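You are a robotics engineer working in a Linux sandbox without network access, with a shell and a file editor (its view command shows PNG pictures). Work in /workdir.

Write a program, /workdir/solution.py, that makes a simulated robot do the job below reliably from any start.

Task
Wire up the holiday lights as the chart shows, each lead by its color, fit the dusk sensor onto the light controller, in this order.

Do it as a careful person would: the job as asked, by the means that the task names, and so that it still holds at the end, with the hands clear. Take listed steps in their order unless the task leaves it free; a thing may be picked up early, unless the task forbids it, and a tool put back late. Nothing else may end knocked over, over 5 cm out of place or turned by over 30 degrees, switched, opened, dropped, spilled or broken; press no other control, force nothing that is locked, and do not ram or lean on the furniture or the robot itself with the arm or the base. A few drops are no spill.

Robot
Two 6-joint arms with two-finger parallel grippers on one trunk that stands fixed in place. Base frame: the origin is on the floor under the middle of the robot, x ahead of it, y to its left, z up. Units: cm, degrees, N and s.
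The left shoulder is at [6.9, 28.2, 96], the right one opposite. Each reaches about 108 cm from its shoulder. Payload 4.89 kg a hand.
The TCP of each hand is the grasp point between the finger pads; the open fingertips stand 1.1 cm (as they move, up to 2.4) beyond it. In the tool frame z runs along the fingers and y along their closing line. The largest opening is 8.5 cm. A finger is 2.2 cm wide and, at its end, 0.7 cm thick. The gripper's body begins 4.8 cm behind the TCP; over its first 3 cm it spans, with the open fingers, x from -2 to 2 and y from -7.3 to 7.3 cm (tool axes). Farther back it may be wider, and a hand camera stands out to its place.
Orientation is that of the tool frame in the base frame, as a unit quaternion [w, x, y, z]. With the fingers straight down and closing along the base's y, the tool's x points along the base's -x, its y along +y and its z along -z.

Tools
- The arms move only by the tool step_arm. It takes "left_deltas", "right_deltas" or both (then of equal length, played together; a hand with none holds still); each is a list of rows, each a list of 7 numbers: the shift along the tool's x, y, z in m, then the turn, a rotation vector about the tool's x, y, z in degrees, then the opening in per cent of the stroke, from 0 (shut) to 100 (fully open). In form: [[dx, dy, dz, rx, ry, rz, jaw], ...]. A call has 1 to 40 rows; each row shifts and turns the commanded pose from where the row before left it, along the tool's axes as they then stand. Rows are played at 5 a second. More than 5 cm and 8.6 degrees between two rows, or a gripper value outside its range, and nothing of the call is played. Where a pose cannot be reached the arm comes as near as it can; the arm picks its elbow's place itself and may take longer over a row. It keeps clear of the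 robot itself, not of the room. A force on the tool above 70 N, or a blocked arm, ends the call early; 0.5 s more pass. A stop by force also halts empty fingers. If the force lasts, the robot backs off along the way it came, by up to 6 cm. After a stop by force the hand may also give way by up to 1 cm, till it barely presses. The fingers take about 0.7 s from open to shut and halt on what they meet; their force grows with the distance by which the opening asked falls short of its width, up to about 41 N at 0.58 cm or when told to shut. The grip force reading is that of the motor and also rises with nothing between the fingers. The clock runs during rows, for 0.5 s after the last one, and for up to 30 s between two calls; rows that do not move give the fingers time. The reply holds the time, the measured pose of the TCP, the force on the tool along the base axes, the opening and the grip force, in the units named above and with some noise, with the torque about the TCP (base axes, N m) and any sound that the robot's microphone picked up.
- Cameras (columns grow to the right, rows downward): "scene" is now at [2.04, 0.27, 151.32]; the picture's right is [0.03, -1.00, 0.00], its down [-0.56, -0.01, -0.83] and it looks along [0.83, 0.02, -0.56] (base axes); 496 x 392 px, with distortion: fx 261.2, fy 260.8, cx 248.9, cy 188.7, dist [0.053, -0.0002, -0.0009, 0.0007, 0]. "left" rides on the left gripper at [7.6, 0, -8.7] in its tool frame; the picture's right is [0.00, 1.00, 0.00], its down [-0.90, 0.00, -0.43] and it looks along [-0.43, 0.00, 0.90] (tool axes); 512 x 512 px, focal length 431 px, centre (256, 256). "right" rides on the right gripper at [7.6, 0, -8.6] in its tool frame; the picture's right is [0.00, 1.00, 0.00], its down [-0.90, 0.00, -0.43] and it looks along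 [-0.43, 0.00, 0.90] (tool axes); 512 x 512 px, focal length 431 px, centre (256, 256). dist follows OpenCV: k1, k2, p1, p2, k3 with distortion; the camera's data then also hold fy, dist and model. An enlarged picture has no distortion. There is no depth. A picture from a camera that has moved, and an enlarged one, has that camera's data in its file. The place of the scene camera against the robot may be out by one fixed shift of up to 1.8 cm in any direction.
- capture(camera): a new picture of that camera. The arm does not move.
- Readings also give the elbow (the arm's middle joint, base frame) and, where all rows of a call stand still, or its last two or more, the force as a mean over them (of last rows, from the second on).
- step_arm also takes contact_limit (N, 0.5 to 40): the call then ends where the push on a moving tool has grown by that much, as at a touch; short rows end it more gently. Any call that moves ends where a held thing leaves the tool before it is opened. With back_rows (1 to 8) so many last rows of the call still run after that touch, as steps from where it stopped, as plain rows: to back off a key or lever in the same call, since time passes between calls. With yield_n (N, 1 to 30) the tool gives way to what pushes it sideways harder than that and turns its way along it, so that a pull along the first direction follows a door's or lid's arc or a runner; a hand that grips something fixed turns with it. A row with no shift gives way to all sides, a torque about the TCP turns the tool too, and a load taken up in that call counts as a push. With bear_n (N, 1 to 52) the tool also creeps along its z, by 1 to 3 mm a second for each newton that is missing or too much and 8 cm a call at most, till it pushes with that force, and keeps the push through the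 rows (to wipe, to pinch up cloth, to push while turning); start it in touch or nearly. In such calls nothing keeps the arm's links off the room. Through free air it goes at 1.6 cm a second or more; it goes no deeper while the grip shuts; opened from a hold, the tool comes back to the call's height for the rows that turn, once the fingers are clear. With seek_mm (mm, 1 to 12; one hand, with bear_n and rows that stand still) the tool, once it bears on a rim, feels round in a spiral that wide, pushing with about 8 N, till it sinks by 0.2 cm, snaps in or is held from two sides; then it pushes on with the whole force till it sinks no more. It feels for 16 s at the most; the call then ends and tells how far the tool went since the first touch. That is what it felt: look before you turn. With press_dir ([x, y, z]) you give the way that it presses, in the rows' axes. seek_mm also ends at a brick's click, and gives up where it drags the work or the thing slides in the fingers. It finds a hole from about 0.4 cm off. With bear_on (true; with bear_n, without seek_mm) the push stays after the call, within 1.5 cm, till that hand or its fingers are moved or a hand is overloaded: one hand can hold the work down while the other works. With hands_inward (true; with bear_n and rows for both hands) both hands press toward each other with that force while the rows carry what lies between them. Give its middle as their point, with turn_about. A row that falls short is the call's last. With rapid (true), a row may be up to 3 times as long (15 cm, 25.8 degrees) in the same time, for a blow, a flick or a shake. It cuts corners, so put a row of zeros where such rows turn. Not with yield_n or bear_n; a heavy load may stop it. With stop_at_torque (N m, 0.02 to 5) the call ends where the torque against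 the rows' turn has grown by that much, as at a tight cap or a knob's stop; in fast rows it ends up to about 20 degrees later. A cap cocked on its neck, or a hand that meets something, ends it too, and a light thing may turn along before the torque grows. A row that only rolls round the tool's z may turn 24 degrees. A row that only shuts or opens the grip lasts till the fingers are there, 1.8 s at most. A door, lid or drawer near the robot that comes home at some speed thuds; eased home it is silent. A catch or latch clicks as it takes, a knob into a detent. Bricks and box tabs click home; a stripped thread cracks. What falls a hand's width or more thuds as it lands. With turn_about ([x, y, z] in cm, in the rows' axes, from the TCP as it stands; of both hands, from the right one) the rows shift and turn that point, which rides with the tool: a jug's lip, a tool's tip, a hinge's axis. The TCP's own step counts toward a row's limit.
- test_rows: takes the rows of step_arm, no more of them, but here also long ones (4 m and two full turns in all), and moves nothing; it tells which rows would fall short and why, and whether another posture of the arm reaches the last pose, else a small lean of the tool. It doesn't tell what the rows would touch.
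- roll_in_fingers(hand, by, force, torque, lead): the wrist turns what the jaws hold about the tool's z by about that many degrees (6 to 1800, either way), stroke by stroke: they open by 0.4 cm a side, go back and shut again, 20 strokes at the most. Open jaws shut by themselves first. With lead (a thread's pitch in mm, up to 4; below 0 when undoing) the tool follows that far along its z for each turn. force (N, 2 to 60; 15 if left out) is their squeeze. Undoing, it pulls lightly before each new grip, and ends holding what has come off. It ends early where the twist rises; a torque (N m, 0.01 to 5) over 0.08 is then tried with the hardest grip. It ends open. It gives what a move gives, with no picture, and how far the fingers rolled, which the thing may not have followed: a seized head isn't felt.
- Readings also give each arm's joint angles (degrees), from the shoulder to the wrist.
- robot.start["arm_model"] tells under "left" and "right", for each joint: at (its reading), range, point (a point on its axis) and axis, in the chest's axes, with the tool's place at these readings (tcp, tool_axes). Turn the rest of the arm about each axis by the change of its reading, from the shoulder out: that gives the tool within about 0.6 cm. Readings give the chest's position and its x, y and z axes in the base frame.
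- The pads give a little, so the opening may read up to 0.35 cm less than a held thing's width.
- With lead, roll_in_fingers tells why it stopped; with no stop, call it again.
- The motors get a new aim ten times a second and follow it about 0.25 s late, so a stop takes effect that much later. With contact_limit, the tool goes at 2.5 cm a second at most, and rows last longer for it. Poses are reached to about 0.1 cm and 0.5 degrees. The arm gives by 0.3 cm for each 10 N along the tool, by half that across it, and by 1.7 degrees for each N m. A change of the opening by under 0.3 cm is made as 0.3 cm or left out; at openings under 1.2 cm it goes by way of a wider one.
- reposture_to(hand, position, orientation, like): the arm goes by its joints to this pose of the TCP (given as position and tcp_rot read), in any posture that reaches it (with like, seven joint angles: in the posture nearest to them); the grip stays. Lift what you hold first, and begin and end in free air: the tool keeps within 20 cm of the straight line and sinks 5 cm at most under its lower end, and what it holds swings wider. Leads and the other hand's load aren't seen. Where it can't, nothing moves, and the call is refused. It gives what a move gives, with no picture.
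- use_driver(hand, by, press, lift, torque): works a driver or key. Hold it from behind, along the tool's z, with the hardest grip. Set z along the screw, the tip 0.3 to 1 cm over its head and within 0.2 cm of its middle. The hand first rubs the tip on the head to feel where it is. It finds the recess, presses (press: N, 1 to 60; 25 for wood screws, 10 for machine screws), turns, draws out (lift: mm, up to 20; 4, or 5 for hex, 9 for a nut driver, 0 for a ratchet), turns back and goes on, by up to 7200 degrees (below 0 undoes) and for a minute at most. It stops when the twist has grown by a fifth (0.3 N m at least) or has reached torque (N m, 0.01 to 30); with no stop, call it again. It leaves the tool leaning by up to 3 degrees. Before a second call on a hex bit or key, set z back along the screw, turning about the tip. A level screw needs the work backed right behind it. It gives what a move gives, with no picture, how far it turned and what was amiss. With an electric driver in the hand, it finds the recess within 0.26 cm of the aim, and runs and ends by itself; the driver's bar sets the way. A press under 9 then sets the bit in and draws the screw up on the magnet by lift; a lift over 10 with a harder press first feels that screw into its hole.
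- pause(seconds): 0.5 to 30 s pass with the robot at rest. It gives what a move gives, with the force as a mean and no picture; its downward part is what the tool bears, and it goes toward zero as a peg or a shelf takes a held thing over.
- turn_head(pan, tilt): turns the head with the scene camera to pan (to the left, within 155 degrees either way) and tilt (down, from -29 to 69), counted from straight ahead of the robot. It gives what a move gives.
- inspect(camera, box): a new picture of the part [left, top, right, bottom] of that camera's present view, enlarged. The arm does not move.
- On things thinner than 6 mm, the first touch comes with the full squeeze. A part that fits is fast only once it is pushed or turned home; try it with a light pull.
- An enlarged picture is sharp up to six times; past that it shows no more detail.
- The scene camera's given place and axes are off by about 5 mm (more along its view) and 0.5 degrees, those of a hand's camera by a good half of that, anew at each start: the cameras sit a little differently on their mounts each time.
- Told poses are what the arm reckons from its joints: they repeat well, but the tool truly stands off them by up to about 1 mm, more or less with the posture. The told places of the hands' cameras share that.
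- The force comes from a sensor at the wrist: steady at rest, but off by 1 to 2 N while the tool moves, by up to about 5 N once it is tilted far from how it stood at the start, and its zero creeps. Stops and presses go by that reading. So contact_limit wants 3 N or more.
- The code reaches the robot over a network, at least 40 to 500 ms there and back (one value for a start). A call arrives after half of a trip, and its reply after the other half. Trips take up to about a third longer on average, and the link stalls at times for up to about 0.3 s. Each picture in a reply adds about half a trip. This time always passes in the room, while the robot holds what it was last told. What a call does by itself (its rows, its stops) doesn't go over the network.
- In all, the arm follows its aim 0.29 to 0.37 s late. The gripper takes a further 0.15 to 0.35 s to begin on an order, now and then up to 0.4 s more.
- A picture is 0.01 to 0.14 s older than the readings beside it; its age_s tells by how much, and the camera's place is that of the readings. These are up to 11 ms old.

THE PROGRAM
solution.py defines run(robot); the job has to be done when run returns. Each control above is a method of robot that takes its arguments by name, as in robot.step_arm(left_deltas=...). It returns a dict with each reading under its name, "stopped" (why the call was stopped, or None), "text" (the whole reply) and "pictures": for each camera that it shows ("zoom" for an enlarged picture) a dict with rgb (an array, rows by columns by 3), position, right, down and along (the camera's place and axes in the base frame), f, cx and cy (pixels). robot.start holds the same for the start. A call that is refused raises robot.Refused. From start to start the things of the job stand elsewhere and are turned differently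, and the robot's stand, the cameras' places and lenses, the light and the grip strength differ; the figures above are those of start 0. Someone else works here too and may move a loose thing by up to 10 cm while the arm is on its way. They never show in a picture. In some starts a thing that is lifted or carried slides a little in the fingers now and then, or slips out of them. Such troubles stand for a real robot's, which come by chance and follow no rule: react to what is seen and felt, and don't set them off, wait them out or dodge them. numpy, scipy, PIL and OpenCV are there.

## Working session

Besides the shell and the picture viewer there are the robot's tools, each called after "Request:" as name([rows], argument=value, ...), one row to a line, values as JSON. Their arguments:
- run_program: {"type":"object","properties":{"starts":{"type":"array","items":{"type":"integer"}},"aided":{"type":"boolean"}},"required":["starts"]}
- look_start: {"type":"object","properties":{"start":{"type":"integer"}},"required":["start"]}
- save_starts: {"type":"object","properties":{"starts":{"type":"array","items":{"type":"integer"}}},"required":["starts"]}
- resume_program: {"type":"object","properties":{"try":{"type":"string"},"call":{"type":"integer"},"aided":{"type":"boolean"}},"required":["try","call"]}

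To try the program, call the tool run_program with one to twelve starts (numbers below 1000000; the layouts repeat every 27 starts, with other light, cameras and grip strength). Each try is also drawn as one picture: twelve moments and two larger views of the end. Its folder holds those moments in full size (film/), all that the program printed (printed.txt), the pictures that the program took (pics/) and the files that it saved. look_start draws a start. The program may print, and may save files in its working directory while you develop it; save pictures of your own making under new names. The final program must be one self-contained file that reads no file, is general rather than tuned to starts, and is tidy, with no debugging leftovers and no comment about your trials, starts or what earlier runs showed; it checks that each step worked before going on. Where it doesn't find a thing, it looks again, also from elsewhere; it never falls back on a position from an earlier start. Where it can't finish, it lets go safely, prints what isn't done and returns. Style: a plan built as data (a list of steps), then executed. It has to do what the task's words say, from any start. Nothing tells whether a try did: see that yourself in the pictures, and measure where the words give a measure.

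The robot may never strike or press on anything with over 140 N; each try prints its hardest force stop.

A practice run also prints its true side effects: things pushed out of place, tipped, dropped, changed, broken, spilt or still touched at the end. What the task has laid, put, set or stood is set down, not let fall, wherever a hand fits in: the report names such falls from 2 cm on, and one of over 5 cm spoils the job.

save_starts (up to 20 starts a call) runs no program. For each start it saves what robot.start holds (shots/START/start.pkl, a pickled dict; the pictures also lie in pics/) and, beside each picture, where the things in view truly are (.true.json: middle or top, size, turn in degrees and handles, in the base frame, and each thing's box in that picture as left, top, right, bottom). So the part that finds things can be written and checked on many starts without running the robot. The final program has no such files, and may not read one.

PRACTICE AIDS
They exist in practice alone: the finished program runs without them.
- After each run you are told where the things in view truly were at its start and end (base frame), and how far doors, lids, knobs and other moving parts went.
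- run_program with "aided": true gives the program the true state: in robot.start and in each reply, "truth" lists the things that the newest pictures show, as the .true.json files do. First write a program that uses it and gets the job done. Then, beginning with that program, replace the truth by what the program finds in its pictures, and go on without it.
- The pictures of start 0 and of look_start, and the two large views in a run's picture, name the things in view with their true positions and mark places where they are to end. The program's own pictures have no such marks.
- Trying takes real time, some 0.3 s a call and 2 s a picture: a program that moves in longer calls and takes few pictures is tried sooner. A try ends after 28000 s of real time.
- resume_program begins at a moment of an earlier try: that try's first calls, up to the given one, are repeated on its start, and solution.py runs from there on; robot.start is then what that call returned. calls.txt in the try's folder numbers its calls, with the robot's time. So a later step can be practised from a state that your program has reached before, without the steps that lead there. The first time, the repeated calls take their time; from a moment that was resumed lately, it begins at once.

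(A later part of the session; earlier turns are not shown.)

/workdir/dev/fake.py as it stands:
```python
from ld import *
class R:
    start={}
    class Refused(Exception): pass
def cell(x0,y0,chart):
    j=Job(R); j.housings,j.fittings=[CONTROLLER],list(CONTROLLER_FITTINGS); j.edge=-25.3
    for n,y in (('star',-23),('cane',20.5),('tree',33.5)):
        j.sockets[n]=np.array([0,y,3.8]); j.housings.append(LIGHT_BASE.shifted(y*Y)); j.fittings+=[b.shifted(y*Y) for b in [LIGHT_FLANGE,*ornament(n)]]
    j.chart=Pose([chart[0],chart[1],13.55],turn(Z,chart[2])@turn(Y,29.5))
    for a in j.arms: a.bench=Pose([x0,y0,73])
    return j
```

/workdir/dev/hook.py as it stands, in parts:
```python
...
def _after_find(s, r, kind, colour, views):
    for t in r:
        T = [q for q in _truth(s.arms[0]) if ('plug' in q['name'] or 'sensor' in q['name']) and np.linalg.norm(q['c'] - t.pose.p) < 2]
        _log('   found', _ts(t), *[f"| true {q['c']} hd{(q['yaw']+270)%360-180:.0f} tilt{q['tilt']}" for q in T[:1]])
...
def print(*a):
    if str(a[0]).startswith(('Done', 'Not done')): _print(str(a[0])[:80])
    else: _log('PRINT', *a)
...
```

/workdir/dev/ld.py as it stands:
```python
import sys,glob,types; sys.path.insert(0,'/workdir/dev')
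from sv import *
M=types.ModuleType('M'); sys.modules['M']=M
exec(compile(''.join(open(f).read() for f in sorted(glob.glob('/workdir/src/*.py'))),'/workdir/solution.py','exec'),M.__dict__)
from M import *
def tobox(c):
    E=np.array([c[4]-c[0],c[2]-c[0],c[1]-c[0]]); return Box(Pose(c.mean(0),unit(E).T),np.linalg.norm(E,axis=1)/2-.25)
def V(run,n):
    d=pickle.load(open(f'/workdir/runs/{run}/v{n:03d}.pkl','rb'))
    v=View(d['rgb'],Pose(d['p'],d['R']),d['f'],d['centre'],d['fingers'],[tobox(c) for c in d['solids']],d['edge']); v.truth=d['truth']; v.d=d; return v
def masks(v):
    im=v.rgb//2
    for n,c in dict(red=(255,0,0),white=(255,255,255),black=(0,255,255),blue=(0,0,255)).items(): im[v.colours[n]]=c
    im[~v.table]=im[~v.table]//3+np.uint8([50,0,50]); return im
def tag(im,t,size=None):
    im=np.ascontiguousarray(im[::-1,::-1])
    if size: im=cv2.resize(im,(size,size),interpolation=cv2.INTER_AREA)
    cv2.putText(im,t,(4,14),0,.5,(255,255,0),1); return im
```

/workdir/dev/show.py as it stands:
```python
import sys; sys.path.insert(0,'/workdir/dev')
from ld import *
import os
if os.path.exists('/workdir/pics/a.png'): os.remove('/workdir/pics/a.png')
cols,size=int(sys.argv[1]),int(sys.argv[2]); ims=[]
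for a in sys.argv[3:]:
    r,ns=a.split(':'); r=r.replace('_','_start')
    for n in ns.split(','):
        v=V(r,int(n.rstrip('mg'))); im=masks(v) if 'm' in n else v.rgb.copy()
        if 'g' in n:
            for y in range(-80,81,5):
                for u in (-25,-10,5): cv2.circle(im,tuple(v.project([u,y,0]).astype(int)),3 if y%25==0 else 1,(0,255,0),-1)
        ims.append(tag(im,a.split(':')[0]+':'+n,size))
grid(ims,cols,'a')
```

Request:
run_program(starts=[1021,1023,1015,1026,1027,1031,1039,1022,1017,1032])

```text
start 1021: the program ran to its end; ended at 2361 s after 973 calls; force stops 0; side effects: hl black lead a on the floor; hl black lead b on the floor; picture: runs/020_start1021/film.png
truly, at the start (base frame, cm): red lead middle [64.3, 10.0, 73.4]; red plug middle [67.4, 23.5, 73.7], turned -60.0 degrees; red plug middle [77.4, 6.2, 73.7], turned -59.0 degrees; white lead middle [65.0, 32.7, 73.7]; white plug middle [75.0, 42.3, 73.7], turned -93.0 degrees; white plug middle [73.8, 22.3, 73.7], turned -93.0 degrees; black lead middle [66.3, -8.6, 73.4]; black plug middle [77.5, -1.0, 73.8], turned -104.0 degrees; black plug middle [73.6, -20.2, 73.7], turned -101.0 degrees; light controller middle [88.0, 10.0, 77.2], turned -90.0 degrees; dusk sensor middle [86.2, -29.0, 74.4], turned 174.0 degrees
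truly, at the end (base frame, cm): red lead middle [63.2, 16.6, 72.2]; white lead middle [73.8, -3.8, 75.1]; white plug middle [81.5, -13.0, 76.8], turned -90.0 degrees; black lead middle [51.9, -15.9, 0.5]; black plug middle [62.4, -28.3, 0.7], turned 90.0 degrees; black plug middle [57.0, 0.4, 0.7], turned 126.0 degrees; light controller middle [88.0, 10.0, 77.2], turned -90.0 degrees
Not done: plug the red lead into tree; plug the black lead into output 3; plug t

start 1023: the program ran to its end; ended at 769 s after 286 calls; force stops 0; side effects: none; picture: runs/020_start1023/film.png
truly, at the start (base frame, cm): red lead middle [72.0, 5.2, 73.3]; red plug middle [82.9, 13.8, 73.7], turned -98.0 degrees; red plug middle [80.1, -6.0, 73.7], turned -98.0 degrees; white lead middle [64.3, 28.4, 73.1]; white plug middle [73.5, 38.7, 73.7], turned -88.0 degrees; white plug middle [74.2, 18.8, 73.7], turned -88.0 degrees; black lead middle [68.4, -25.5, 73.3]; black plug middle [78.6, -16.2, 73.7], turned -94.0 degrees; black plug middle [77.2, -36.1, 73.7], turned -94.0 degrees; light controller middle [93.0, 5.0, 77.2], turned -90.0 degrees; dusk sensor middle [85.2, -25.3, 74.4], turned -22.0 degrees
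truly, at the end (base frame, cm): red lead middle [78.7, 24.7, 75.2]; white lead middle [79.5, -9.1, 75.0]; white plug middle [86.6, -18.0, 76.8], turned -91.0 degrees; white plug middle [86.6, 4.9, 76.8], turned -90.0 degrees; black lead middle [79.1, 13.8, 74.8]; black plug middle [86.6, -1.0, 76.8], turned -91.0 degrees; light controller middle [93.0, 5.0, 77.2], turned -90.0 degrees
Done.

start 1015: the program ran to its end; ended at 710 s after 279 calls; force stops 0; side effects: none; picture: runs/020_start1015/film.png
truly, at the start (base frame, cm): red lead middle [62.6, -3.8, 73.3]; red plug middle [71.4, 6.9, 73.7], turned -86.0 degrees; red plug middle [72.9, -13.0, 73.7], turned -86.0 degrees; white lead middle [63.7, 26.8, 73.3]; white plug middle [72.8, 37.2, 73.7], turned -88.0 degrees; white plug middle [73.7, 17.3, 73.7], turned -87.0 degrees; black lead middle [64.7, -21.9, 73.3]; black plug middle [79.0, -17.5, 73.7], turned -123.0 degrees; black plug middle [68.0, -34.2, 73.7], turned -123.0 degrees; light controller middle [88.0, 0.0, 77.2], turned -90.0 degrees; dusk sensor middle [75.6, -24.4, 74.4], turned -155.0 degrees
truly, at the end (base frame, cm): red lead middle [73.7, 19.7, 75.2]; white lead middle [75.7, -14.7, 74.8]; white plug middle [81.6, -23.0, 76.8], turned -91.0 degrees; black lead middle [74.3, 8.7, 75.1]; black plug middle [81.6, -6.0, 76.8], turned -91.0 degrees; light controller middle [88.0, 0.0, 77.2], turned -90.0 degrees
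Done.

start 1026: the program ran to its end; ended at 679 s after 283 calls; force stops 0; side effects: none; picture: runs/020_start1026/film.png
truly, at the start (base frame, cm): red lead middle [67.4, 3.4, 73.3]; red plug middle [76.8, 13.5, 73.7], turned -89.0 degrees; red plug middle [77.0, -6.5, 73.7], turned -89.0 degrees; white lead middle [73.5, 40.0, 73.3]; white plug middle [79.2, 27.4, 73.7], turned -109.0 degrees; black lead middle [72.3, -26.7, 73.3]; black plug middle [75.7, -13.3, 73.7], turned -60.0 degrees; black plug middle [85.6, -30.7, 73.7], turned -60.0 degrees; light controller middle [93.0, 5.0, 77.2], turned -90.0 degrees
truly, at the end (base frame, cm): red lead middle [78.7, 24.7, 75.2]; white lead middle [82.9, -3.2, 77.7]; white plug middle [86.6, -17.9, 76.8], turned -92.0 degrees; white plug middle [86.6, 5.0, 76.8], turned -89.0 degrees; black lead middle [79.9, 14.2, 74.7]; black plug middle [86.6, -1.0, 76.8], turned -91.0 degrees; light controller middle [93.0, 5.0, 77.2], turned -90.0 degrees
Done.

start 1027: the program ran to its end; ended at 776 s after 276 calls; force stops 0; side effects: none; picture: runs/020_start1027/film.png
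truly, at the start (base frame, cm): red lead middle [66.7, -1.3, 73.3]; red plug middle [74.3, 10.3, 73.7], turned -80.0 degrees; red plug middle [77.9, -9.4, 73.7], turned -80.0 degrees; white lead middle [61.3, 28.2, 73.3]; white plug middle [69.6, 39.1, 73.7], turned -84.0 degrees; white plug middle [71.9, 19.3, 73.7], turned -84.0 degrees; black lead middle [64.7, -25.9, 73.3]; black plug middle [76.8, -19.4, 73.7], turned -108.0 degrees; black plug middle [70.6, -38.4, 73.7], turned -108.0 degrees; light controller middle [88.0, 0.0, 77.2], turned -90.0 degrees
truly, at the end (base frame, cm): red lead middle [73.7, 19.7, 75.2]; white lead middle [76.2, -14.8, 74.8]; white plug middle [81.6, -23.0, 76.8], turned -90.0 degrees; black lead middle [74.5, 9.0, 74.7]; black plug middle [81.6, -6.0, 76.8], turned -91.0 degrees; light controller middle [88.0, 0.0, 77.2], turned -90.0 degrees
Done.

start 1031: the program ran to its end; ended at 714 s after 281 calls; force stops 0; side effects: none; picture: runs/020_start1031/film.png
truly, at the start (base frame, cm): red lead middle [66.5, -5.6, 73.3]; red plug middle [73.1, 6.5, 73.7], turned -75.0 degrees; red plug middle [78.3, -12.8, 73.7], turned -75.0 degrees; white lead middle [65.2, 19.4, 73.3]; white plug middle [68.4, 32.8, 73.7], turned -60.0 degrees; white plug middle [78.5, 15.6, 73.7], turned -60.0 degrees; black lead middle [71.0, -28.3, 73.3]; black plug middle [79.4, -17.2, 73.7], turned -83.0 degrees; black plug middle [81.7, -37.1, 73.7], turned -83.0 degrees; light controller middle [88.0, 0.0, 77.2], turned -90.0 degrees; dusk sensor middle [95.1, -12.2, 74.4], turned -6.0 degrees
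truly, at the end (base frame, cm): red lead middle [73.7, 19.7, 75.0]; red plug middle [81.6, 33.5, 76.8], turned -90.0 degrees; red plug middle [81.5, 6.0, 76.7], turned -91.0 degrees; white lead middle [76.4, -14.9, 74.7]; white plug middle [81.6, -23.0, 76.8], turned -90.0 degrees; white plug middle [81.6, -0.1, 76.8], turned -89.0 degrees; black lead middle [74.9, 9.2, 74.7]; black plug middle [81.6, -6.0, 76.8], turned -91.0 degrees; black plug middle [81.6, 20.5, 76.8], turned -90.0 degrees; light controller middle [88.0, 0.0, 77.2], turned -90.0 degrees
Not done: fit the dusk sensor

start 1039: the program ran to its end; ended at 868 s after 362 calls; force stops 0; side effects: none; picture: runs/020_start1039/film.png
truly, at the start (base frame, cm): red lead middle [66.5, 8.8, 73.3]; red plug middle [73.1, 21.0, 73.7], turned -75.0 degrees; red plug middle [78.4, 1.7, 73.7], turned -74.0 degrees; white lead middle [58.0, 17.1, 72.9]; white plug middle [67.8, 26.7, 73.7], turned -92.0 degrees; white plug middle [67.1, 6.7, 73.7], turned -92.0 degrees; black lead middle [73.9, -29.3, 73.3]; black plug middle [77.4, -15.9, 73.7], turned -61.0 degrees; black plug middle [87.1, -33.4, 73.7], turned -61.0 degrees; light controller middle [88.0, 0.0, 77.2], turned -90.0 degrees
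truly, at the end (base frame, cm): red lead middle [73.7, 19.7, 75.2]; white lead middle [74.3, -14.0, 74.9]; white plug middle [81.5, -23.0, 76.8], turned -91.0 degrees; white plug middle [81.6, 0.0, 76.8], turned -89.0 degrees; black lead middle [74.4, 9.1, 74.8]; light controller middle [88.0, 0.0, 77.2], turned -90.0 degrees
Not done: fit the dusk sensor

start 1022: the program ran to its end; ended at 782 s after 340 calls; force stops 0; side effects: none; picture: runs/020_start1022/film.png
truly, at the start (base frame, cm): red lead middle [63.5, 9.1, 73.3]; red plug middle [76.9, 12.4, 73.7], turned -123.0 degrees; red plug middle [66.1, -4.4, 73.7], turned -123.0 degrees; white lead middle [58.0, 17.3, 73.1]; white plug middle [68.6, 26.2, 73.7], turned -96.0 degrees; white plug middle [66.4, 6.3, 73.7], turned -97.0 degrees; black lead middle [60.4, -12.0, 73.2]; black plug middle [73.5, -7.3, 73.7], turned -117.0 degrees; black plug middle [64.5, -25.2, 73.7], turned -117.0 degrees; light controller middle [88.0, 0.0, 77.2], turned -90.0 degrees; dusk sensor middle [82.1, -31.7, 74.4], turned 127.0 degrees
truly, at the end (base frame, cm): red lead middle [73.9, 19.6, 74.6]; red plug middle [81.6, 33.4, 76.8], turned -89.0 degrees; red plug middle [81.5, 6.0, 76.7], turned -90.0 degrees; white lead middle [73.3, -9.9, 76.9]; white plug middle [81.6, -23.0, 76.8], turned -91.0 degrees; black lead middle [73.8, 7.8, 75.3]; black plug middle [81.6, 20.5, 76.8], turned -90.0 degrees; black plug middle [81.6, -6.0, 76.8], turned -90.0 degrees; light controller middle [88.0, 0.0, 77.2], turned -90.0 degrees
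Done.

start 1017: the program ran to its end; ended at 617 s after 257 calls; force stops 0; side effects: none; picture: runs/020_start1017/film.png
truly, at the start (base frame, cm): red lead middle [67.7, -21.1, 73.3]; red plug middle [77.6, -11.4, 73.7], turned -92.0 degrees; white lead middle [68.8, 11.6, 73.3]; white plug middle [78.0, 22.0, 73.7], turned -88.0 degrees; white plug middle [78.8, 2.0, 73.7], turned -88.0 degrees; black lead middle [72.2, -47.3, 73.3]; black plug middle [80.0, -35.8, 73.7], turned -81.0 degrees; black plug middle [83.3, -55.6, 73.7], turned -80.0 degrees; light controller middle [88.0, -20.0, 77.2], turned -90.0 degrees
truly, at the end (base frame, cm): red lead middle [73.7, -0.3, 75.2]; red plug middle [81.6, 13.5, 76.8], turned -90.0 degrees; red plug middle [81.6, -14.0, 76.8], turned -90.0 degrees; white lead middle [76.0, -34.8, 74.8]; white plug middle [81.5, -43.0, 76.8], turned -90.0 degrees; white plug middle [81.6, -20.0, 76.8], turned -89.0 degrees; black lead middle [74.8, -10.8, 74.7]; black plug middle [81.6, -26.0, 76.8], turned -91.0 degrees; light controller middle [88.0, -20.0, 77.2], turned -90.0 degrees
Done.

start 1032: the program ran to its end; ended at 712 s after 294 calls; force stops 0; side effects: none; picture: runs/020_start1032/film.png
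truly, at the start (base frame, cm): red lead middle [72.3, 5.1, 73.3]; red plug middle [83.6, 13.1, 73.7], turned -101.0 degrees; red plug middle [79.8, -6.6, 73.7], turned -101.0 degrees; white lead middle [61.4, 26.3, 72.4]; white plug middle [67.7, 38.6, 73.7], turned -74.0 degrees; white plug middle [73.2, 19.4, 73.7], turned -74.0 degrees; black lead middle [69.8, -22.3, 73.3]; black plug middle [81.9, -15.7, 73.7], turned -108.0 degrees; black plug middle [75.9, -34.7, 73.7], turned -108.0 degrees; light controller middle [93.0, 5.0, 77.2], turned -90.0 degrees
truly, at the end (base frame, cm): red lead middle [78.7, 24.7, 75.2]; white lead middle [79.8, -9.3, 75.0]; white plug middle [86.6, -18.0, 76.8], turned -91.0 degrees; white plug middle [86.5, 4.9, 76.8], turned -89.0 degrees; black lead middle [79.3, 14.0, 74.8]; black plug middle [86.5, -1.0, 76.8], turned -91.0 degrees; light controller middle [93.0, 5.0, 77.2], turned -90.0 degrees
Done.
```

```bash
cd /workdir && python dev/sum.py 020 | cut -c1-220
```

```text
020_start1015 ^^ok1 ^ok1 ^^ok1 ^ok1 ^^ok1 ^ok1 ^ok1
020_start1017 ^ok1 ^ok1 ^^ok1 ^ok1 ^^ok1 ^ok1 ^ok1
020_start1021 ^^ok1 ^ok1 ^^
  !420 v38 red output 1: sweep; + 
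  !472 v41 red output 1: the fingers did not get hold of the red plug; 
  !498 v43 red output 1: sweep; + 
  !550 v46 red output 1: the fingers did not get hold of the red plug; TUG 
  !590 v49 red output 1: sweep; (re50)^^NO1 NO1 NO2 NO3 NO3 NO3 NO3 NO3 
  !891 v52 red output 1: the red plug did not go home; ^ok1 
  !1082 v73 red tree: no red plug lies within reach; + TUG 
  !1226 v96 red tree: sweep; + + 
  !1272 v98 red tree: the fingers did not get hold of the red cable; 
  !1335 v108 red tree: no red plug lies within reach; TUG 
  !1424 v121 red tree: sweep; + + 
  !1470 v123 red tree: the fingers did not get hold of the red cable; 
  !1533 v133 red tree: no red plug lies within reach; TUG 
  !1622 v146 red tree: sweep; + + 
  !1668 v148 red tree: the fingers did not get hold of the red cable; 
  !1731 v158 red tree: no red plug lies within reach; TUG 
  !1821 v171 red tree: the red cable is held back; 
  !1825 v171 red tree: the right arm was stopped on its way; 
  !1896 v181 red tree: no red plug lies within reach; TUG 
  !1978 v195 red tree: sweep; 
  !1980 v196 red tree: the fingers did not get hold of the red cable; 
  !2045 v206 red tree: no red plug lies within reach; TUG 
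  !2137 v219 red tree: sweep; + + 
  !2182 v221 red tree: the fingers did not get hold of the red cable; 
  !2249 v231 red tree: no red plug lies within reach; TUG 
  !2340 v244 red tree: the red cable is held back;
020_start1022 ^^^^ok1 ^ok1 ^^^ok1 ^ok1 ^^ok1 ^ok1 ^NO1 pressTrue
020_start1023 ^^ok1 ^ok1 ^^ok1 ^ok1 ^^ok1 ^ok1 ^NO1 pressTrue
020_start1026 ^^ok1 ^ok1 ^^ok1 ^ok1 ^^ok1 ^ok1 ^ok1
020_start1027 ^^ok1 ^ok1 ^^ok1 ^ok1 ^^ok1 ^ok1 ^ok1
020_start1031 ^ok1 ^ok1 ^^ok1 ^ok1 ^^ok1 ^ok1 
  !619 v50 fit dusk sensor: no grasp suits the blue sensor; + + + + + + +
020_start1032 ^ok1 ^ok1 ^^ok1 ^ok1 ^^ok1 ^ok1 (re51)^^ok1
020_start1039 ^^ok1 ^ok1 ^^ok1 ^ok1 ^^ok1 ^ok1 
  !637 v56 fit dusk sensor: the blue sensor is not seen from close by; + + + + + + +
```

```bash
cd /workdir && n=$(grep -n "look 38" runs/020_start1021/log.txt | head -1 | cut -d: -f1); sed -n "$n,+400p" runs/020_start1021/log.txt | grep -v '    \. .*[0-9]  $' | cut -c1-130 | head -90
```

```text
[408]   look 38 left
[408]    found red plug [-8.13 21.03  0.7 ] hd-49 up1 mis0.10
[415]     . l 13 [-8.85 21.87  3.78] hd-49 tilt15 F [ 0.  -0.1  0.8] w 2.88  STOP stopped in row 9 (left hand): the force on the t
[420] SETBACK sweep
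[438]   look 39 left
[438]    found red plug [-12.49  25.16   0.7 ] hd-23 up1 mis0.05
[441]   look 40 left
[441]    found red plug [-12.52  25.17   0.7 ] hd-24 up1 mis0.09
[448]     . l 13 [-13.47  25.63   3.78] hd-23 tilt15 F [0.5 0.1 0.9] w 2.88  STOP stopped in row 9 (left hand): the force on the t
[454] SETBACK sweep
[472]   look 41 left
[472]    found red plug [-15.02  25.33   0.7 ] hd-27 up1 mis0.07
[472] SETBACK the fingers did not get hold of the red plug
[472] PRINT plug the red lead into output 1: the fingers did not get hold of the red plug
[472]  let_go
[472] STEP plug the red lead into output 1 cpu17
[479]   look 42 left
[479]    found red plug [-12.44  58.85   0.7 ] hd56 up1 mis0.04
[479]    found red plug [-15.07  25.32   0.7 ] hd-27 up1 mis0.08
[479]  take red plug [-15.07  25.32   0.7 ] hd-27 up1 mis0.08
[486]   look 43 left
[486]    found red plug [-15.03  25.35   0.7 ] hd-27 up1 mis0.09
[493]     . l 12 [-16.02  25.89   3.76] hd-27 tilt15 F [0.5 0.1 1. ] w 2.88  STOP stopped in row 8 (left hand): the force on the t
[498] SETBACK sweep
[517]   look 44 left
[517]    found red plug [-16.81  25.33   0.7 ] hd-30 up1 mis0.06
[519]   look 45 left
[519]    found red plug [-16.8   25.36   0.7 ] hd-30 up1 mis0.07
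[526]     . l 12 [-17.78  25.89   3.81] hd-30 tilt15 F [-0.   0.8  0.8] w 2.88  STOP stopped in row 8 (left hand): the force on th
[532] SETBACK sweep
[550]   look 46 left
[550]    found red plug [-18.14  25.3    0.7 ] hd-31 up1 mis0.06
[550] SETBACK the fingers did not get hold of the red plug
[550] PRINT plug the red lead into output 1: the fingers did not get hold of the red plug
[550]  let_go
[550]  tug red output 1
[557]   look 47 left
[557]    found red plug [-12.52  58.47   0.7 ] hd51 up1 mis0.04
[557]    found red plug [-18.18  25.36   0.7 ] hd-31 up1 mis0.06
[557]    found red cable [-23.32  40.21   0.2 ] hd64 up1 mis0.01
[557]    found red cable [-23.18  40.49   0.2 ] hd64 up1 mis0.01
[557]    found red cable [-23.39  40.07   0.2 ] hd64 up1 mis0.01
[557]    found red cable [-23.07  40.7    0.2 ] hd63 up1 mis0.01
[557]    found red cable [-23.21  40.42   0.2 ] hd64 up1 mis0.01
[557]    found red cable [-23.07  40.69   0.2 ] hd63 up1 mis0.01
[557]    found red cable [-22.89  41.05   0.2 ] hd63 up1 mis0.01
[557]    found red cable [-23.04  40.75   0.2 ] hd63 up1 mis0.01
[557]    found red cable [-22.8   41.23   0.2 ] hd63 up1 mis0.01
[557]    found red cable [-22.88  41.07   0.2 ] hd63 up1 mis0.01
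[557]    found red cable [-22.7   41.44   0.2 ] hd62 up1 mis0.01
[557]    found red cable [-22.79  41.26   0.2 ] hd62 up1 mis0.01
[557]    found red cable [-22.56  41.75   0.2 ] hd63 up1 mis0.01
[557]    found red cable [-22.61  41.64   0.2 ] hd63 up1 mis0.01
[557]    found red cable [-22.69  27.82   0.2 ] hd-27 up1 mis0.01
[557]    found red cable [-22.38  42.15   0.2 ] hd65 up1 mis0.01
[557]    found red cable [-22.46  41.96   0.2 ] hd64 up1 mis0.01
[557]    found red cable [-22.52  27.73   0.2 ] hd-27 up1 mis0.01
[557]    found red cable [-22.27  42.42   0.2 ] hd66 up1 mis0.02
[557]    found red cable [-22.37  42.17   0.2 ] hd65 up1 mis0.01
[557]    found red cable [-22.23  27.58   0.2 ] hd-27 up1 mis0.01
[557]    found red cable [-22.16  42.68   0.2 ] hd68 up1 mis0.02
[557]    found red cable [-22.26  42.42   0.2 ] hd66 up1 mis0.02
[557]    found red cable [-22.01  43.13   0.2 ] hd72 up1 mis0.02
[557]    found red cable [-22.14  42.73   0.2 ] hd69 up1 mis0.02
[557]    found red cable [-21.91  43.45   0.2 ] hd75 up1 mis0.02
[557]    found red cable [-22.08  42.89   0.2 ] hd70 up1 mis0.02
[557]    found red cable [-21.86  43.63   0.2 ] hd77 up1 mis0.02
[557]    found red cable [-21.71  44.39   0.2 ] hd82 up1 mis0.01
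[557]    found red cable [-21.88  43.57   0.2 ] hd76 up1 mis0.02
[557]    found red cable [-21.72  44.32   0.2 ] hd82 up1 mis0.01
[557]    found red cable [-21.6   45.13   0.2 ] hd84 up1 mis0.01
[557]    found red cable [-21.83  43.73   0.2 ] hd78 up1 mis0.01
[557]    found red cable [-21.68  44.51   0.2 ] hd83 up1 mis0.01
[557]    found red cable [-21.59  45.31   0.2 ] hd85 up1 mis0.01
[557]    found red cable [-21.51  46.12   0.2 ] hd85 up1 mis0.01
[557]    found red cable [-21.81  43.82   0.2 ] hd78 up1 mis0.01
[557]    found red cable [-21.67  44.61   0.2 ] hd83 up1 mis0.01
[557]    found red cable [-21.58  45.4    0.2 ] hd85 up1 mis0.01
[557]    found red cable [-21.5  46.2   0.2] hd86 up1 mis0.01
[557]    found red cable [-21.43  46.99   0.2 ] hd85 up1 mis0.01
[557]    found red cable [-21.77  43.98   0.2 ] hd79 up1 mis0.01
[557]    found red cable [-21.64  44.77   0.2 ] hd83 up1 mis0.01
[557]    found red cable [-21.56  45.56   0.2 ] hd85 up1 mis0.01
[557]    found red cable [-21.49  46.36   0.2 ] hd86 up1 mis0.01
[557]    found red cable [-21.41  47.16   0.2 ] hd85 up1 mis0.01
[557]    found red cable [-21.31  47.96   0.2 ] hd82 up1 mis0.01
[557]    found red cable [-21.63  44.86   0.2 ] hd84 up1 mis0.01
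[557]    found red cable [-21.55  45.65   0.2 ] hd85 up1 mis0.01
[557]    found red cable [-21.48  46.46   0.2 ] hd86 up1 mis0.01
[557]    found red cable [-21.4   47.26   0.2 ] hd84 up1 mis0.01
```

```bash
cd /workdir && sed -i 's/    for t in r:/    for t in r if kind is not Cable else []:/' dev/hook.py && python dev/show.py 4 384 020_1021:38,39,41,42,46,48,49,50,51,52,53,54 && python -c "
import os; print(os.path.exists('/workdir/pics/a.png'))"; grep -v "found red cable" runs/020_start1021/log.txt | awk '/look 49/{f=1} /look 64/{f=0} f' | cut -c1-110 | grep -v "l 2 " | head -120
```

```text
True
[569]   look 49 left
[573]     . l 3 [-17.47  53.65   4.84] hd37 tilt15 F [0.9 0.8 0.3] w 1.99  
[577]     . l 13 [-17.02  53.94   2.73] hd36 tilt15 F [0.8 1.  0.4] w 1.99  
[580]     . l 4 [-17.03  53.94   2.72] hd36 tilt15 F [0.7 1.  0.4] w 0.2  
[582]     . l 4 [-17.03  53.94   2.72] hd36 tilt15 F [0.9 0.6 0.3] w 1.99  
[584]     . l 3 [-17.15  53.93   3.1 ] hd36 tilt15 F [0.5 0.7 0.1] w 1.99  
[586]     . l 4 [-17.15  53.93   3.1 ] hd36 tilt15 F [0.4 0.6 0. ] w 0.0  
[588]     . l 4 [-17.15  53.93   3.1 ] hd36 tilt15 F [0.4 0.7 0.1] w 1.99  
[590]     . l 5 [-17.94  53.23   6.95] hd36 tilt15 F [1.  1.  0.2] w 1.99  
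[590] SETBACK sweep
[592]   look 50 left
[596]     . l 3 [-17.5   53.59   4.85] hd36 tilt15 F [1.2 0.5 0.5] w 1.99  
[600]     . l 13 [-16.94  53.92   2.62] hd36 tilt15 F [0.6 1.3 0.9] w 1.99  
[602]     . l 4 [-16.95  53.93   2.62] hd36 tilt15 F [1.  1.  0.7] w 0.25  
[606]     . l 3 [-17.96  53.25   7.01] hd36 tilt15 F [0.9 1.  0.4] w 0.25  
[606]  took left hold [0.03 0.   2.49] goal [-12.9  22.    0.2] 37
[620]     . l 17 [-13.43  21.63   6.9 ] hd37 tilt15 F [1.  1.1 0.1] w 0.25  
[625]     . l 8 [-13.3   21.64   2.63] hd37 tilt15 F [1.1 0.8 0.6] w 0.25  
[627]     . l 4 [-13.31  21.64   2.63] hd37 tilt15 F [1.2 1.  0.9] w 1.96  
[630]     . l 8 [-14.86  20.57   9.37] hd37 tilt15 F [1.2 0.8 0.6] w 1.96  
[630] STEP plug the red lead into output 1 cpu22
[632]     . l 7 [-21.45  21.05  29.15] hd-0 tilt8 F [ 0.3  0.1 -0.3] w 1.96  
[635]     . l 4 [-21.44  21.04  29.14] hd-0 tilt8 F [-0.   0.2 -0.3] w 8.51  
[635]   look 51 left
[635]    found red plug [-9.17 24.32  0.7 ] hd-47 up1 mis0.04
[635]    found red plug [-17.92  25.45   0.7 ] hd13 up1 mis0.06
[635]  take red plug [-9.17 24.32  0.7 ] hd-47 up1 mis0.04
[640]     . l 4 [-21.44  21.04  29.14] hd-0 tilt8 F [ 0.1  0.5 -0.2] w 2.91  
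[642]     . l 7 [-10.99  26.11   9.44] hd-47 tilt15 F [ 0.2 -0.1  0.2] w 2.91  
[642]   look 52 left
[642]    found red plug [-9.21 24.15  0.7 ] hd-42 up1 mis0.06
[646]     . l 3 [-10.27  25.13   4.85] hd-42 tilt15 F [ 0.4  0.3 -0.1] w 2.91  
[650]     . l 13 [-9.79 24.73  2.67] hd-42 tilt15 F [0.8 0.  0. ] w 2.91  
[653]     . l 4 [-9.79 24.72  2.67] hd-41 tilt15 F [0.5 0.3 0.4] w 1.4  
[656]     . l 3 [-10.69  25.48   7.05] hd-41 tilt15 F [ 0.2 -0.2 -1. ] w 1.4  
[656]  took left hold [-0.29 -0.    2.11] goal [-1.4  6.   3.8] 0
[665]     . l 11 [-10.99   6.05   7.11] hd-0 tilt15 F [1.1 0.8 0.2] w 1.4  
[669]     . l 4 [-5.2   5.95  5.72] hd-0 tilt15 F [0.5 0.5 0.1] w 1.4  
[669]  push [-4.4  6.   3.8]
[671]     . l 5 [-4.05  6.03  5.82] hd-0 tilt15 F [0.4 0.5 0. ] w 1.4  
[676]     . l 26 [-2.37  5.95  5.91] hd0 tilt14 F [0.1 0.5 1.7] w 1.4  STOP stopped in row 22 (left hand): the
[706]  push_home False  [-52.3   0.5  -1.5]
[710]     . l 15 [-3.96  6.04  5.56] hd0 tilt15 F [ 1.5  0.3 -0.3] w 1.4  
[711]     . l 3 [-4.04  6.02  6.08] hd-0 tilt15 F [ 0.7  1.  -0.2] w 1.4  
[718]     . l 26 [-1.73  6.    5.81] hd-0 tilt14 F [-15.1   1.   -0.7] w 1.4  
[727]  push_home False  [-52.9   2.3   3.5]
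[731]     . l 14 [-3.57  6.03  5.86] hd-0 tilt15 F [ 0.7  0.8 -0.3] w 1.4  
[733]     . l 3 [-4.01  6.01  5.66] hd-0 tilt15 F [ 1.2  0.7 -0.3] w 1.4  
[738]     . l 26 [-2.12  5.95  5.62] hd-0 tilt15 F [-0.9  0.4  2.2] w 1.4  STOP stopped in row 25 (left hand):
[752]  push_home False  [-52.    2.9   6.2]
[757]     . l 15 [-3.88  5.99  5.65] hd0 tilt15 F [ 1.3  1.1 -0.1] w 1.4  
[759]     . l 4 [-4.09  6.04  6.34] hd0 tilt15 F [ 1.2  0.7 -0.5] w 1.4  
[764]     . l 26 [-2.21  5.96  6.3 ] hd-0 tilt14 F [-0.9  0.9 -0.4] w 1.4  STOP stopped in row 24 (left hand):
[799]  push_home False  [-52.7   0.2   0.4]
[804]     . l 16 [-3.94  5.9   6.27] hd-0 tilt15 F [ 1.2  0.8 -0.4] w 1.4  
[806]     . l 3 [-4.06  6.28  5.92] hd-0 tilt15 F [1.1 0.8 0. ] w 1.4  
[812]     . l 26 [-1.63  6.27  5.82] hd-0 tilt15 F [-11.5   1.6   2.2] w 1.4  
[821]  push_home False  [-52.2   2.6   4.4]
[825]     . l 14 [-3.54  6.26  5.8 ] hd-0 tilt15 F [ 1.3  0.7 -0.4] w 1.4  
[827]     . l 4 [-4.05  5.77  5.87] hd-0 tilt15 F [ 1.1  0.9 -0.5] w 1.4  
[833]     . l 26 [-1.62  5.78  5.77] hd0 tilt14 F [-12.9   1.5   1.3] w 1.4  
[842]  push_home False  [-53.    2.5   5.1]
[846]     . l 14 [-3.65  5.77  5.73] hd0 tilt15 F [ 1.2  0.6 -0.4] w 1.4  
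[848]     . l 5 [-4.08  6.07  6.6 ] hd0 tilt15 F [ 1.3  0.2 -0.2] w 1.4  
[854]     . l 26 [-1.64  5.91  6.48] hd0 tilt14 F [-12.2   2.3   0.9] w 1.4  
[864]  push_home False  [-52.4   3.    3.7]
[868]     . l 14 [-3.58  5.95  6.32] hd-0 tilt15 F [0.8 0.  0.3] w 1.4  
[870]     . l 5 [-3.99  5.96  5.39] hd-0 tilt15 F [0.7 0.3 0.4] w 1.4  
[876]     . l 26 [-1.63  6.06  5.37] hd-0 tilt15 F [-11.8   1.5   2.5] w 1.4  
[887]  push_home False  [-54.3   2.6   4.2]
[891]     . l 14 [-3.6   5.96  5.21] hd0 tilt15 F [ 1.2  0.5 -0.3] w 1.4  
[891] SETBACK the red plug did not go home
[891] PRINT plug the red lead into output 1: the red plug did not go home
[891]  let_go
[895]     . l 5 [-11.04   5.95   5.22] hd0 tilt15 F [ 1.4  0.3 -0.3] w 1.4  
[904]     . l 11 [-11.    24.72   6.97] hd-41 tilt15 F [-0.2 -0.1 -0.8] w 1.4 thud, thud 
[911]     . l 7 [-9.86 24.65  2.74] hd-41 tilt15 F [ 0.  -0.3 -0.2] w 1.4  
[913]     . l 4 [-9.87 24.65  2.74] hd-41 tilt15 F [ 0.2 -0.4 -0.2] w 2.88  
[916]     . l 9 [-11.17  25.84   9.47] hd-41 tilt15 F [-0.   0.1 -0.9] w 2.88  
[916] STEP plug the red lead into output 1 cpu24
[918]     . l 7 [-21.64  24.93  29.17] hd-0 tilt8 F [0.9 0.4 0. ] w 2.88  
[921]     . l 4 [-21.64  24.93  29.16] hd-0 tilt8 F [ 0.8  0.  -0.1] w 8.51  
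[921]   look 53 left
[921]    found red plug [-20.22  24.94   0.7 ] hd3 up1 mis0.04
[925]     . l 9 [-21.43  -3.13  29.16] hd0 tilt8 F [0.8 0.5 0.2] w 8.51  
[925]   look 54 left
[930]     . l 16 [-21.5   52.8   29.05] hd0 tilt8 F [ 0.   0.  -0.3] w 8.51  
[930]   look 55 left
[936]     . l 22 [-21.7  -31.15  29.18] hd-0 tilt8 F [0.7 0.4 0. ] w 8.51  
[936]   look 56 left
[942]     . l 20 [-33.14  40.01  32.94] hd0 tilt10 F [ 0.5 -0.1  0.1] w 8.51  
[944]     . r 5 [-21.52 -59.05  29.14] hd0 tilt8 F [-0.8 -0.   1. ] w 8.51  
[944]   look 57 right
[947]     . r 5 [-33.04 -59.93  32.98] hd-0 tilt10 F [0.3 0.1 0.6] w 8.51  
[950]     . l 8 [-6.55 38.95 24.6 ] hd0 tilt8 F [-0.5 -0.5  0. ] w 8.51  
[950]   look 58 left
[953]     . l 9 [-6.52 10.89 24.66] hd0 tilt8 F [-0.7  0.1  0.1] w 8.51  
[953]   look 59 left
[953]    found red plug [-20.26  24.9    0.7 ] hd3 up1 mis0.27
[958]     . l 15 [-6.35 66.9  24.69] hd0 tilt8 F [-0.6 -0.5 -0.1] w 8.51  
[958]   look 60 left
[962]     . l 11 [-33.1   40.09  32.84] hd-0 tilt10 F [ 1.   0.3 -0.1] w 8.51  
[966]     . r 14 [ -6.65 -17.06  24.73] hd0 tilt8 F [-0.5 -0.1  0.3] w 8.51  
[966]   look 61 right
[970]     . r 9 [ -6.42 -45.16  24.71] hd0 tilt8 F [-0.4  0.7  0.3] w 8.51  
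[970]   look 62 right
[970]  take red plug [-20.22  24.94   0.7 ] hd3 up1 mis0.04
[973]     . r 4 [ -6.43 -45.14  24.72] hd0 tilt8 F [-0.4  0.6  0.2] w 2.88  
[979]     . r 20 [-22.75  24.78   9.42] hd3 tilt15 F [-0.3 -0.5  1.2] w 2.88  
[979]   look 63 right
[979]    found red plug [-20.3   24.92   0.7 ] hd3 up1 mis0.05
[983]     . r 3 [-21.66  24.89   4.79] hd3 tilt15 F [ 0.  -0.2  1.2] w 2.88  
[986]     . r 12 [-21.08  24.82   2.66] hd3 tilt15 F [-0.2 -0.2  1. ] w 2.88  
[989]     . r 4 [-21.09  24.82   2.68] hd3 tilt15 F [-0.5 -0.   1.3] w 1.4  
[992]     . r 3 [-22.23  24.72   7.07] hd3 tilt15 F [0.1 0.  0. ] w 1.4  
[992]  took right hold [-0.25  0.    2.12] goal [-1.4  6.   3.8] 0
[1002]     . r 12 [-11.03   5.97   7.04] hd0 tilt15 F [-0.6 -0.   0.7] w 1.4  
[1006]     . r 4 [-5.2   6.    5.79] hd-0 tilt15 F [-0.6 -0.3  0.7] w 1.4  
[1006]  push [-4.4  6.   3.8]
[1008]     . r 6 [-3.97  5.95  5.86] hd-0 tilt15 F [-0.6 -0.3  0.5] w 1.4  
```

View /workdir/pics/a.png

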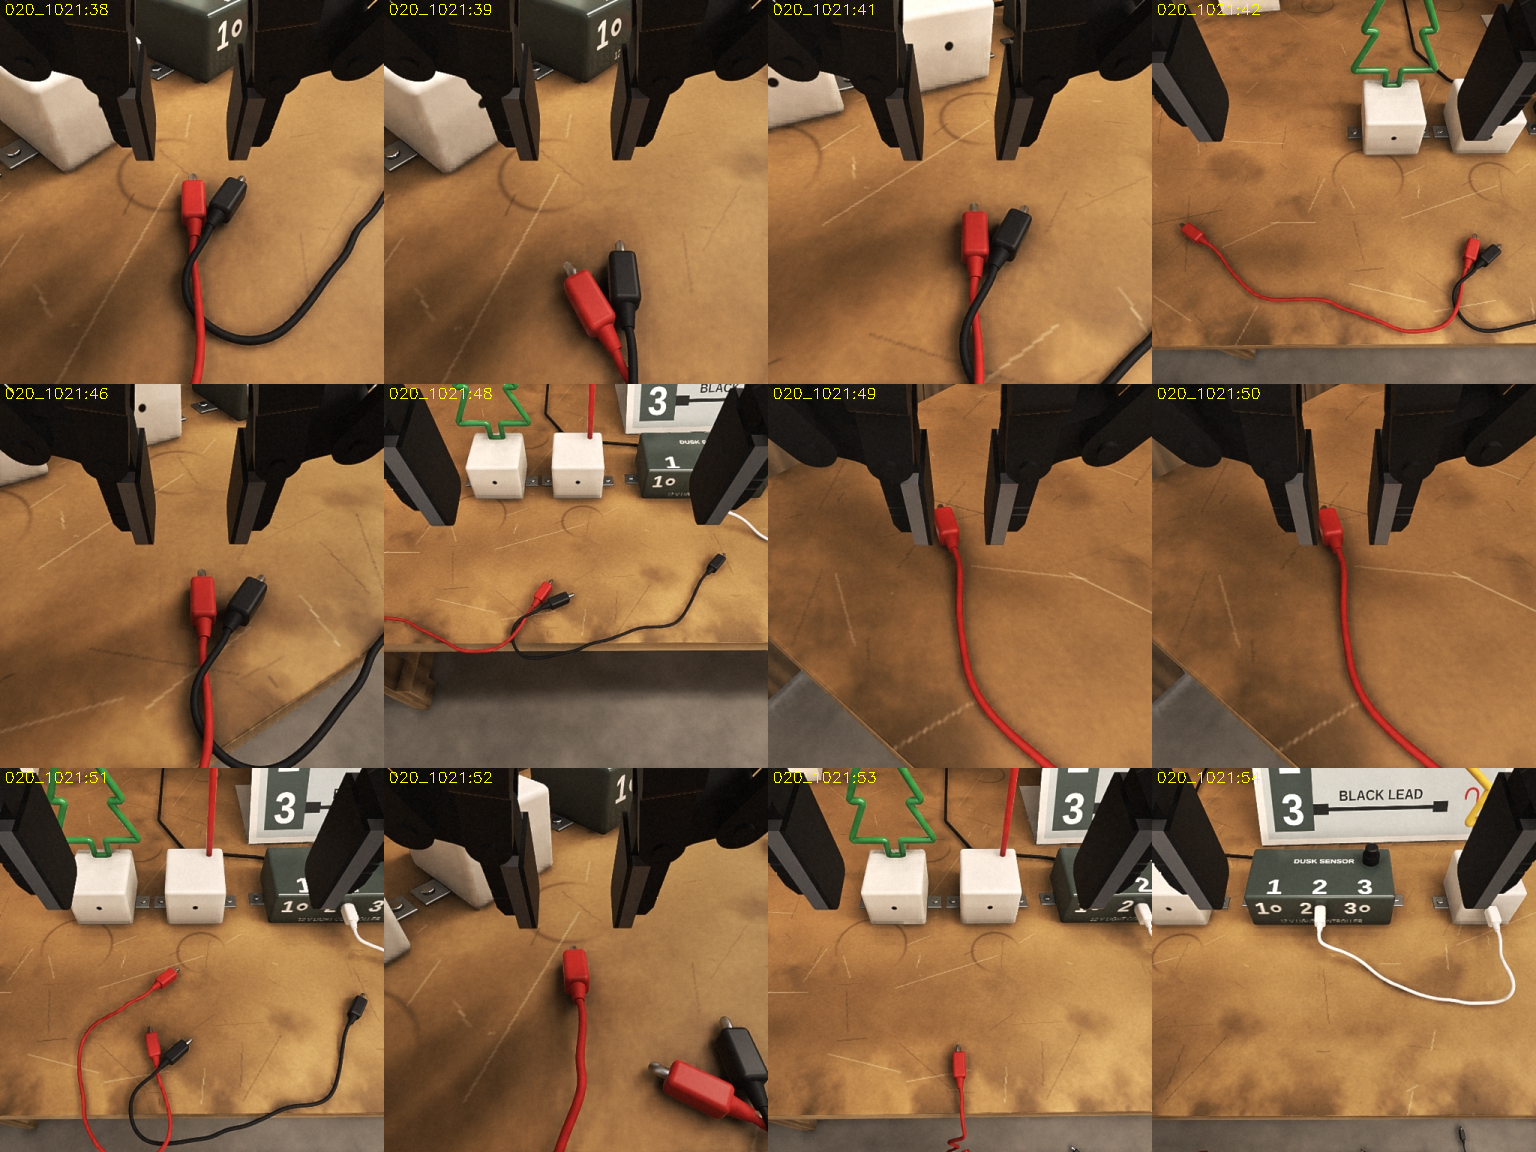

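```bash
cd /workdir && for s in 1031 1039; do grep -v '    \. ' runs/020_start$s/log.txt | awk '/STEP fit the dusk/{c++} c==1' | cut -c1-120; done; python dev/show.py 4 384 020_1031:48,49,50,50m 020_1039:54,55,56,56m; cat /tmp/t4.py
```

```text
[601] STEP fit the dusk sensor cpu19
[613]   look 49 right
[613]    found blue sensor [ 12.1  -12.13   1.4 ] hd1 up1 mis0.06
[613]  take blue sensor [ 12.1  -12.13   1.4 ] hd1 up1 mis0.06
[619]   look 50 right
[619]    found blue sensor [ 12.26 -12.17   1.7 ] hd-109 up0 mis0.46
[619] SETBACK no grasp suits the blue sensor
[619] PRINT fit the dusk sensor: no grasp suits the blue sensor
[619]  let_go
[599] STEP fit the dusk sensor cpu22
[609]   look 52 right
[609]    found blue sensor [13.98 -2.06  1.4 ] hd0 up1 mis0.31
[613]   look 53 right
[613]    found blue sensor [14.06 -1.95  1.4 ] hd-6 up1 mis0.11
[623]   look 54 left
[631]   look 55 right
[631]  take blue sensor [14.06 -1.95  1.4 ] hd-6 up1 mis0.11
[637]   look 56 right
[637] SETBACK the blue sensor is not seen from close by
[637] PRINT fit the dusk sensor: the blue sensor is not seen from close by
[637]  let_go
import sys,time; sys.path.insert(0,'/workdir/dev')
from fake import *
seats = [Pose(POST_SEAT + SENSOR_HALF * Z, turn(Z, spin)) for spin in sorted(range(-165, 181, 15), key=abs)]
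def d(c): return c and (c[0].name,c[1].p,round(bearing(-c[1].R[:,0])),round(np.degrees(np.arccos(-c[1].R[2,2]))),round(c[0].posture(c[1])[0],1),round(j.clearance(c[0],[c[1]],4.6),2))
for name,x0,y0,ch,p in (('6',88,5,(28.5,-5.3,-2),(16.35,-11.4)),('13',83,0,(31.9,-7.1,11),(14,-2)),('18',83,-20,(27.7,-2.7,-2),(13.4,-17)),('11',83,0,(29,-1.9,12),(26.2,-41.5)),('5',83,0,(29,-1.9,0),(12.1,-12.1))):
    j=cell(x0,y0,ch); t=Sensor('blue',Pose([*p,1.4])); t0=time.time()
    print(name,d(j.choose(t,seats,firm=True)),d(j.choose(t,t.restings(np.array([-2,-41,0])))),round(time.time()-t0,1))
for hd in range(-170,181,40):
    t=Sensor('blue',Pose([-14,-1,1.7],turn(Z,hd)@turn(Y,90)));print(hd,d(j.choose(t,t.restings(np.array([-2,-41,0]))[:12])),bool(j.choose(t,t.restings(np.array([-2,-41,0])))))
```

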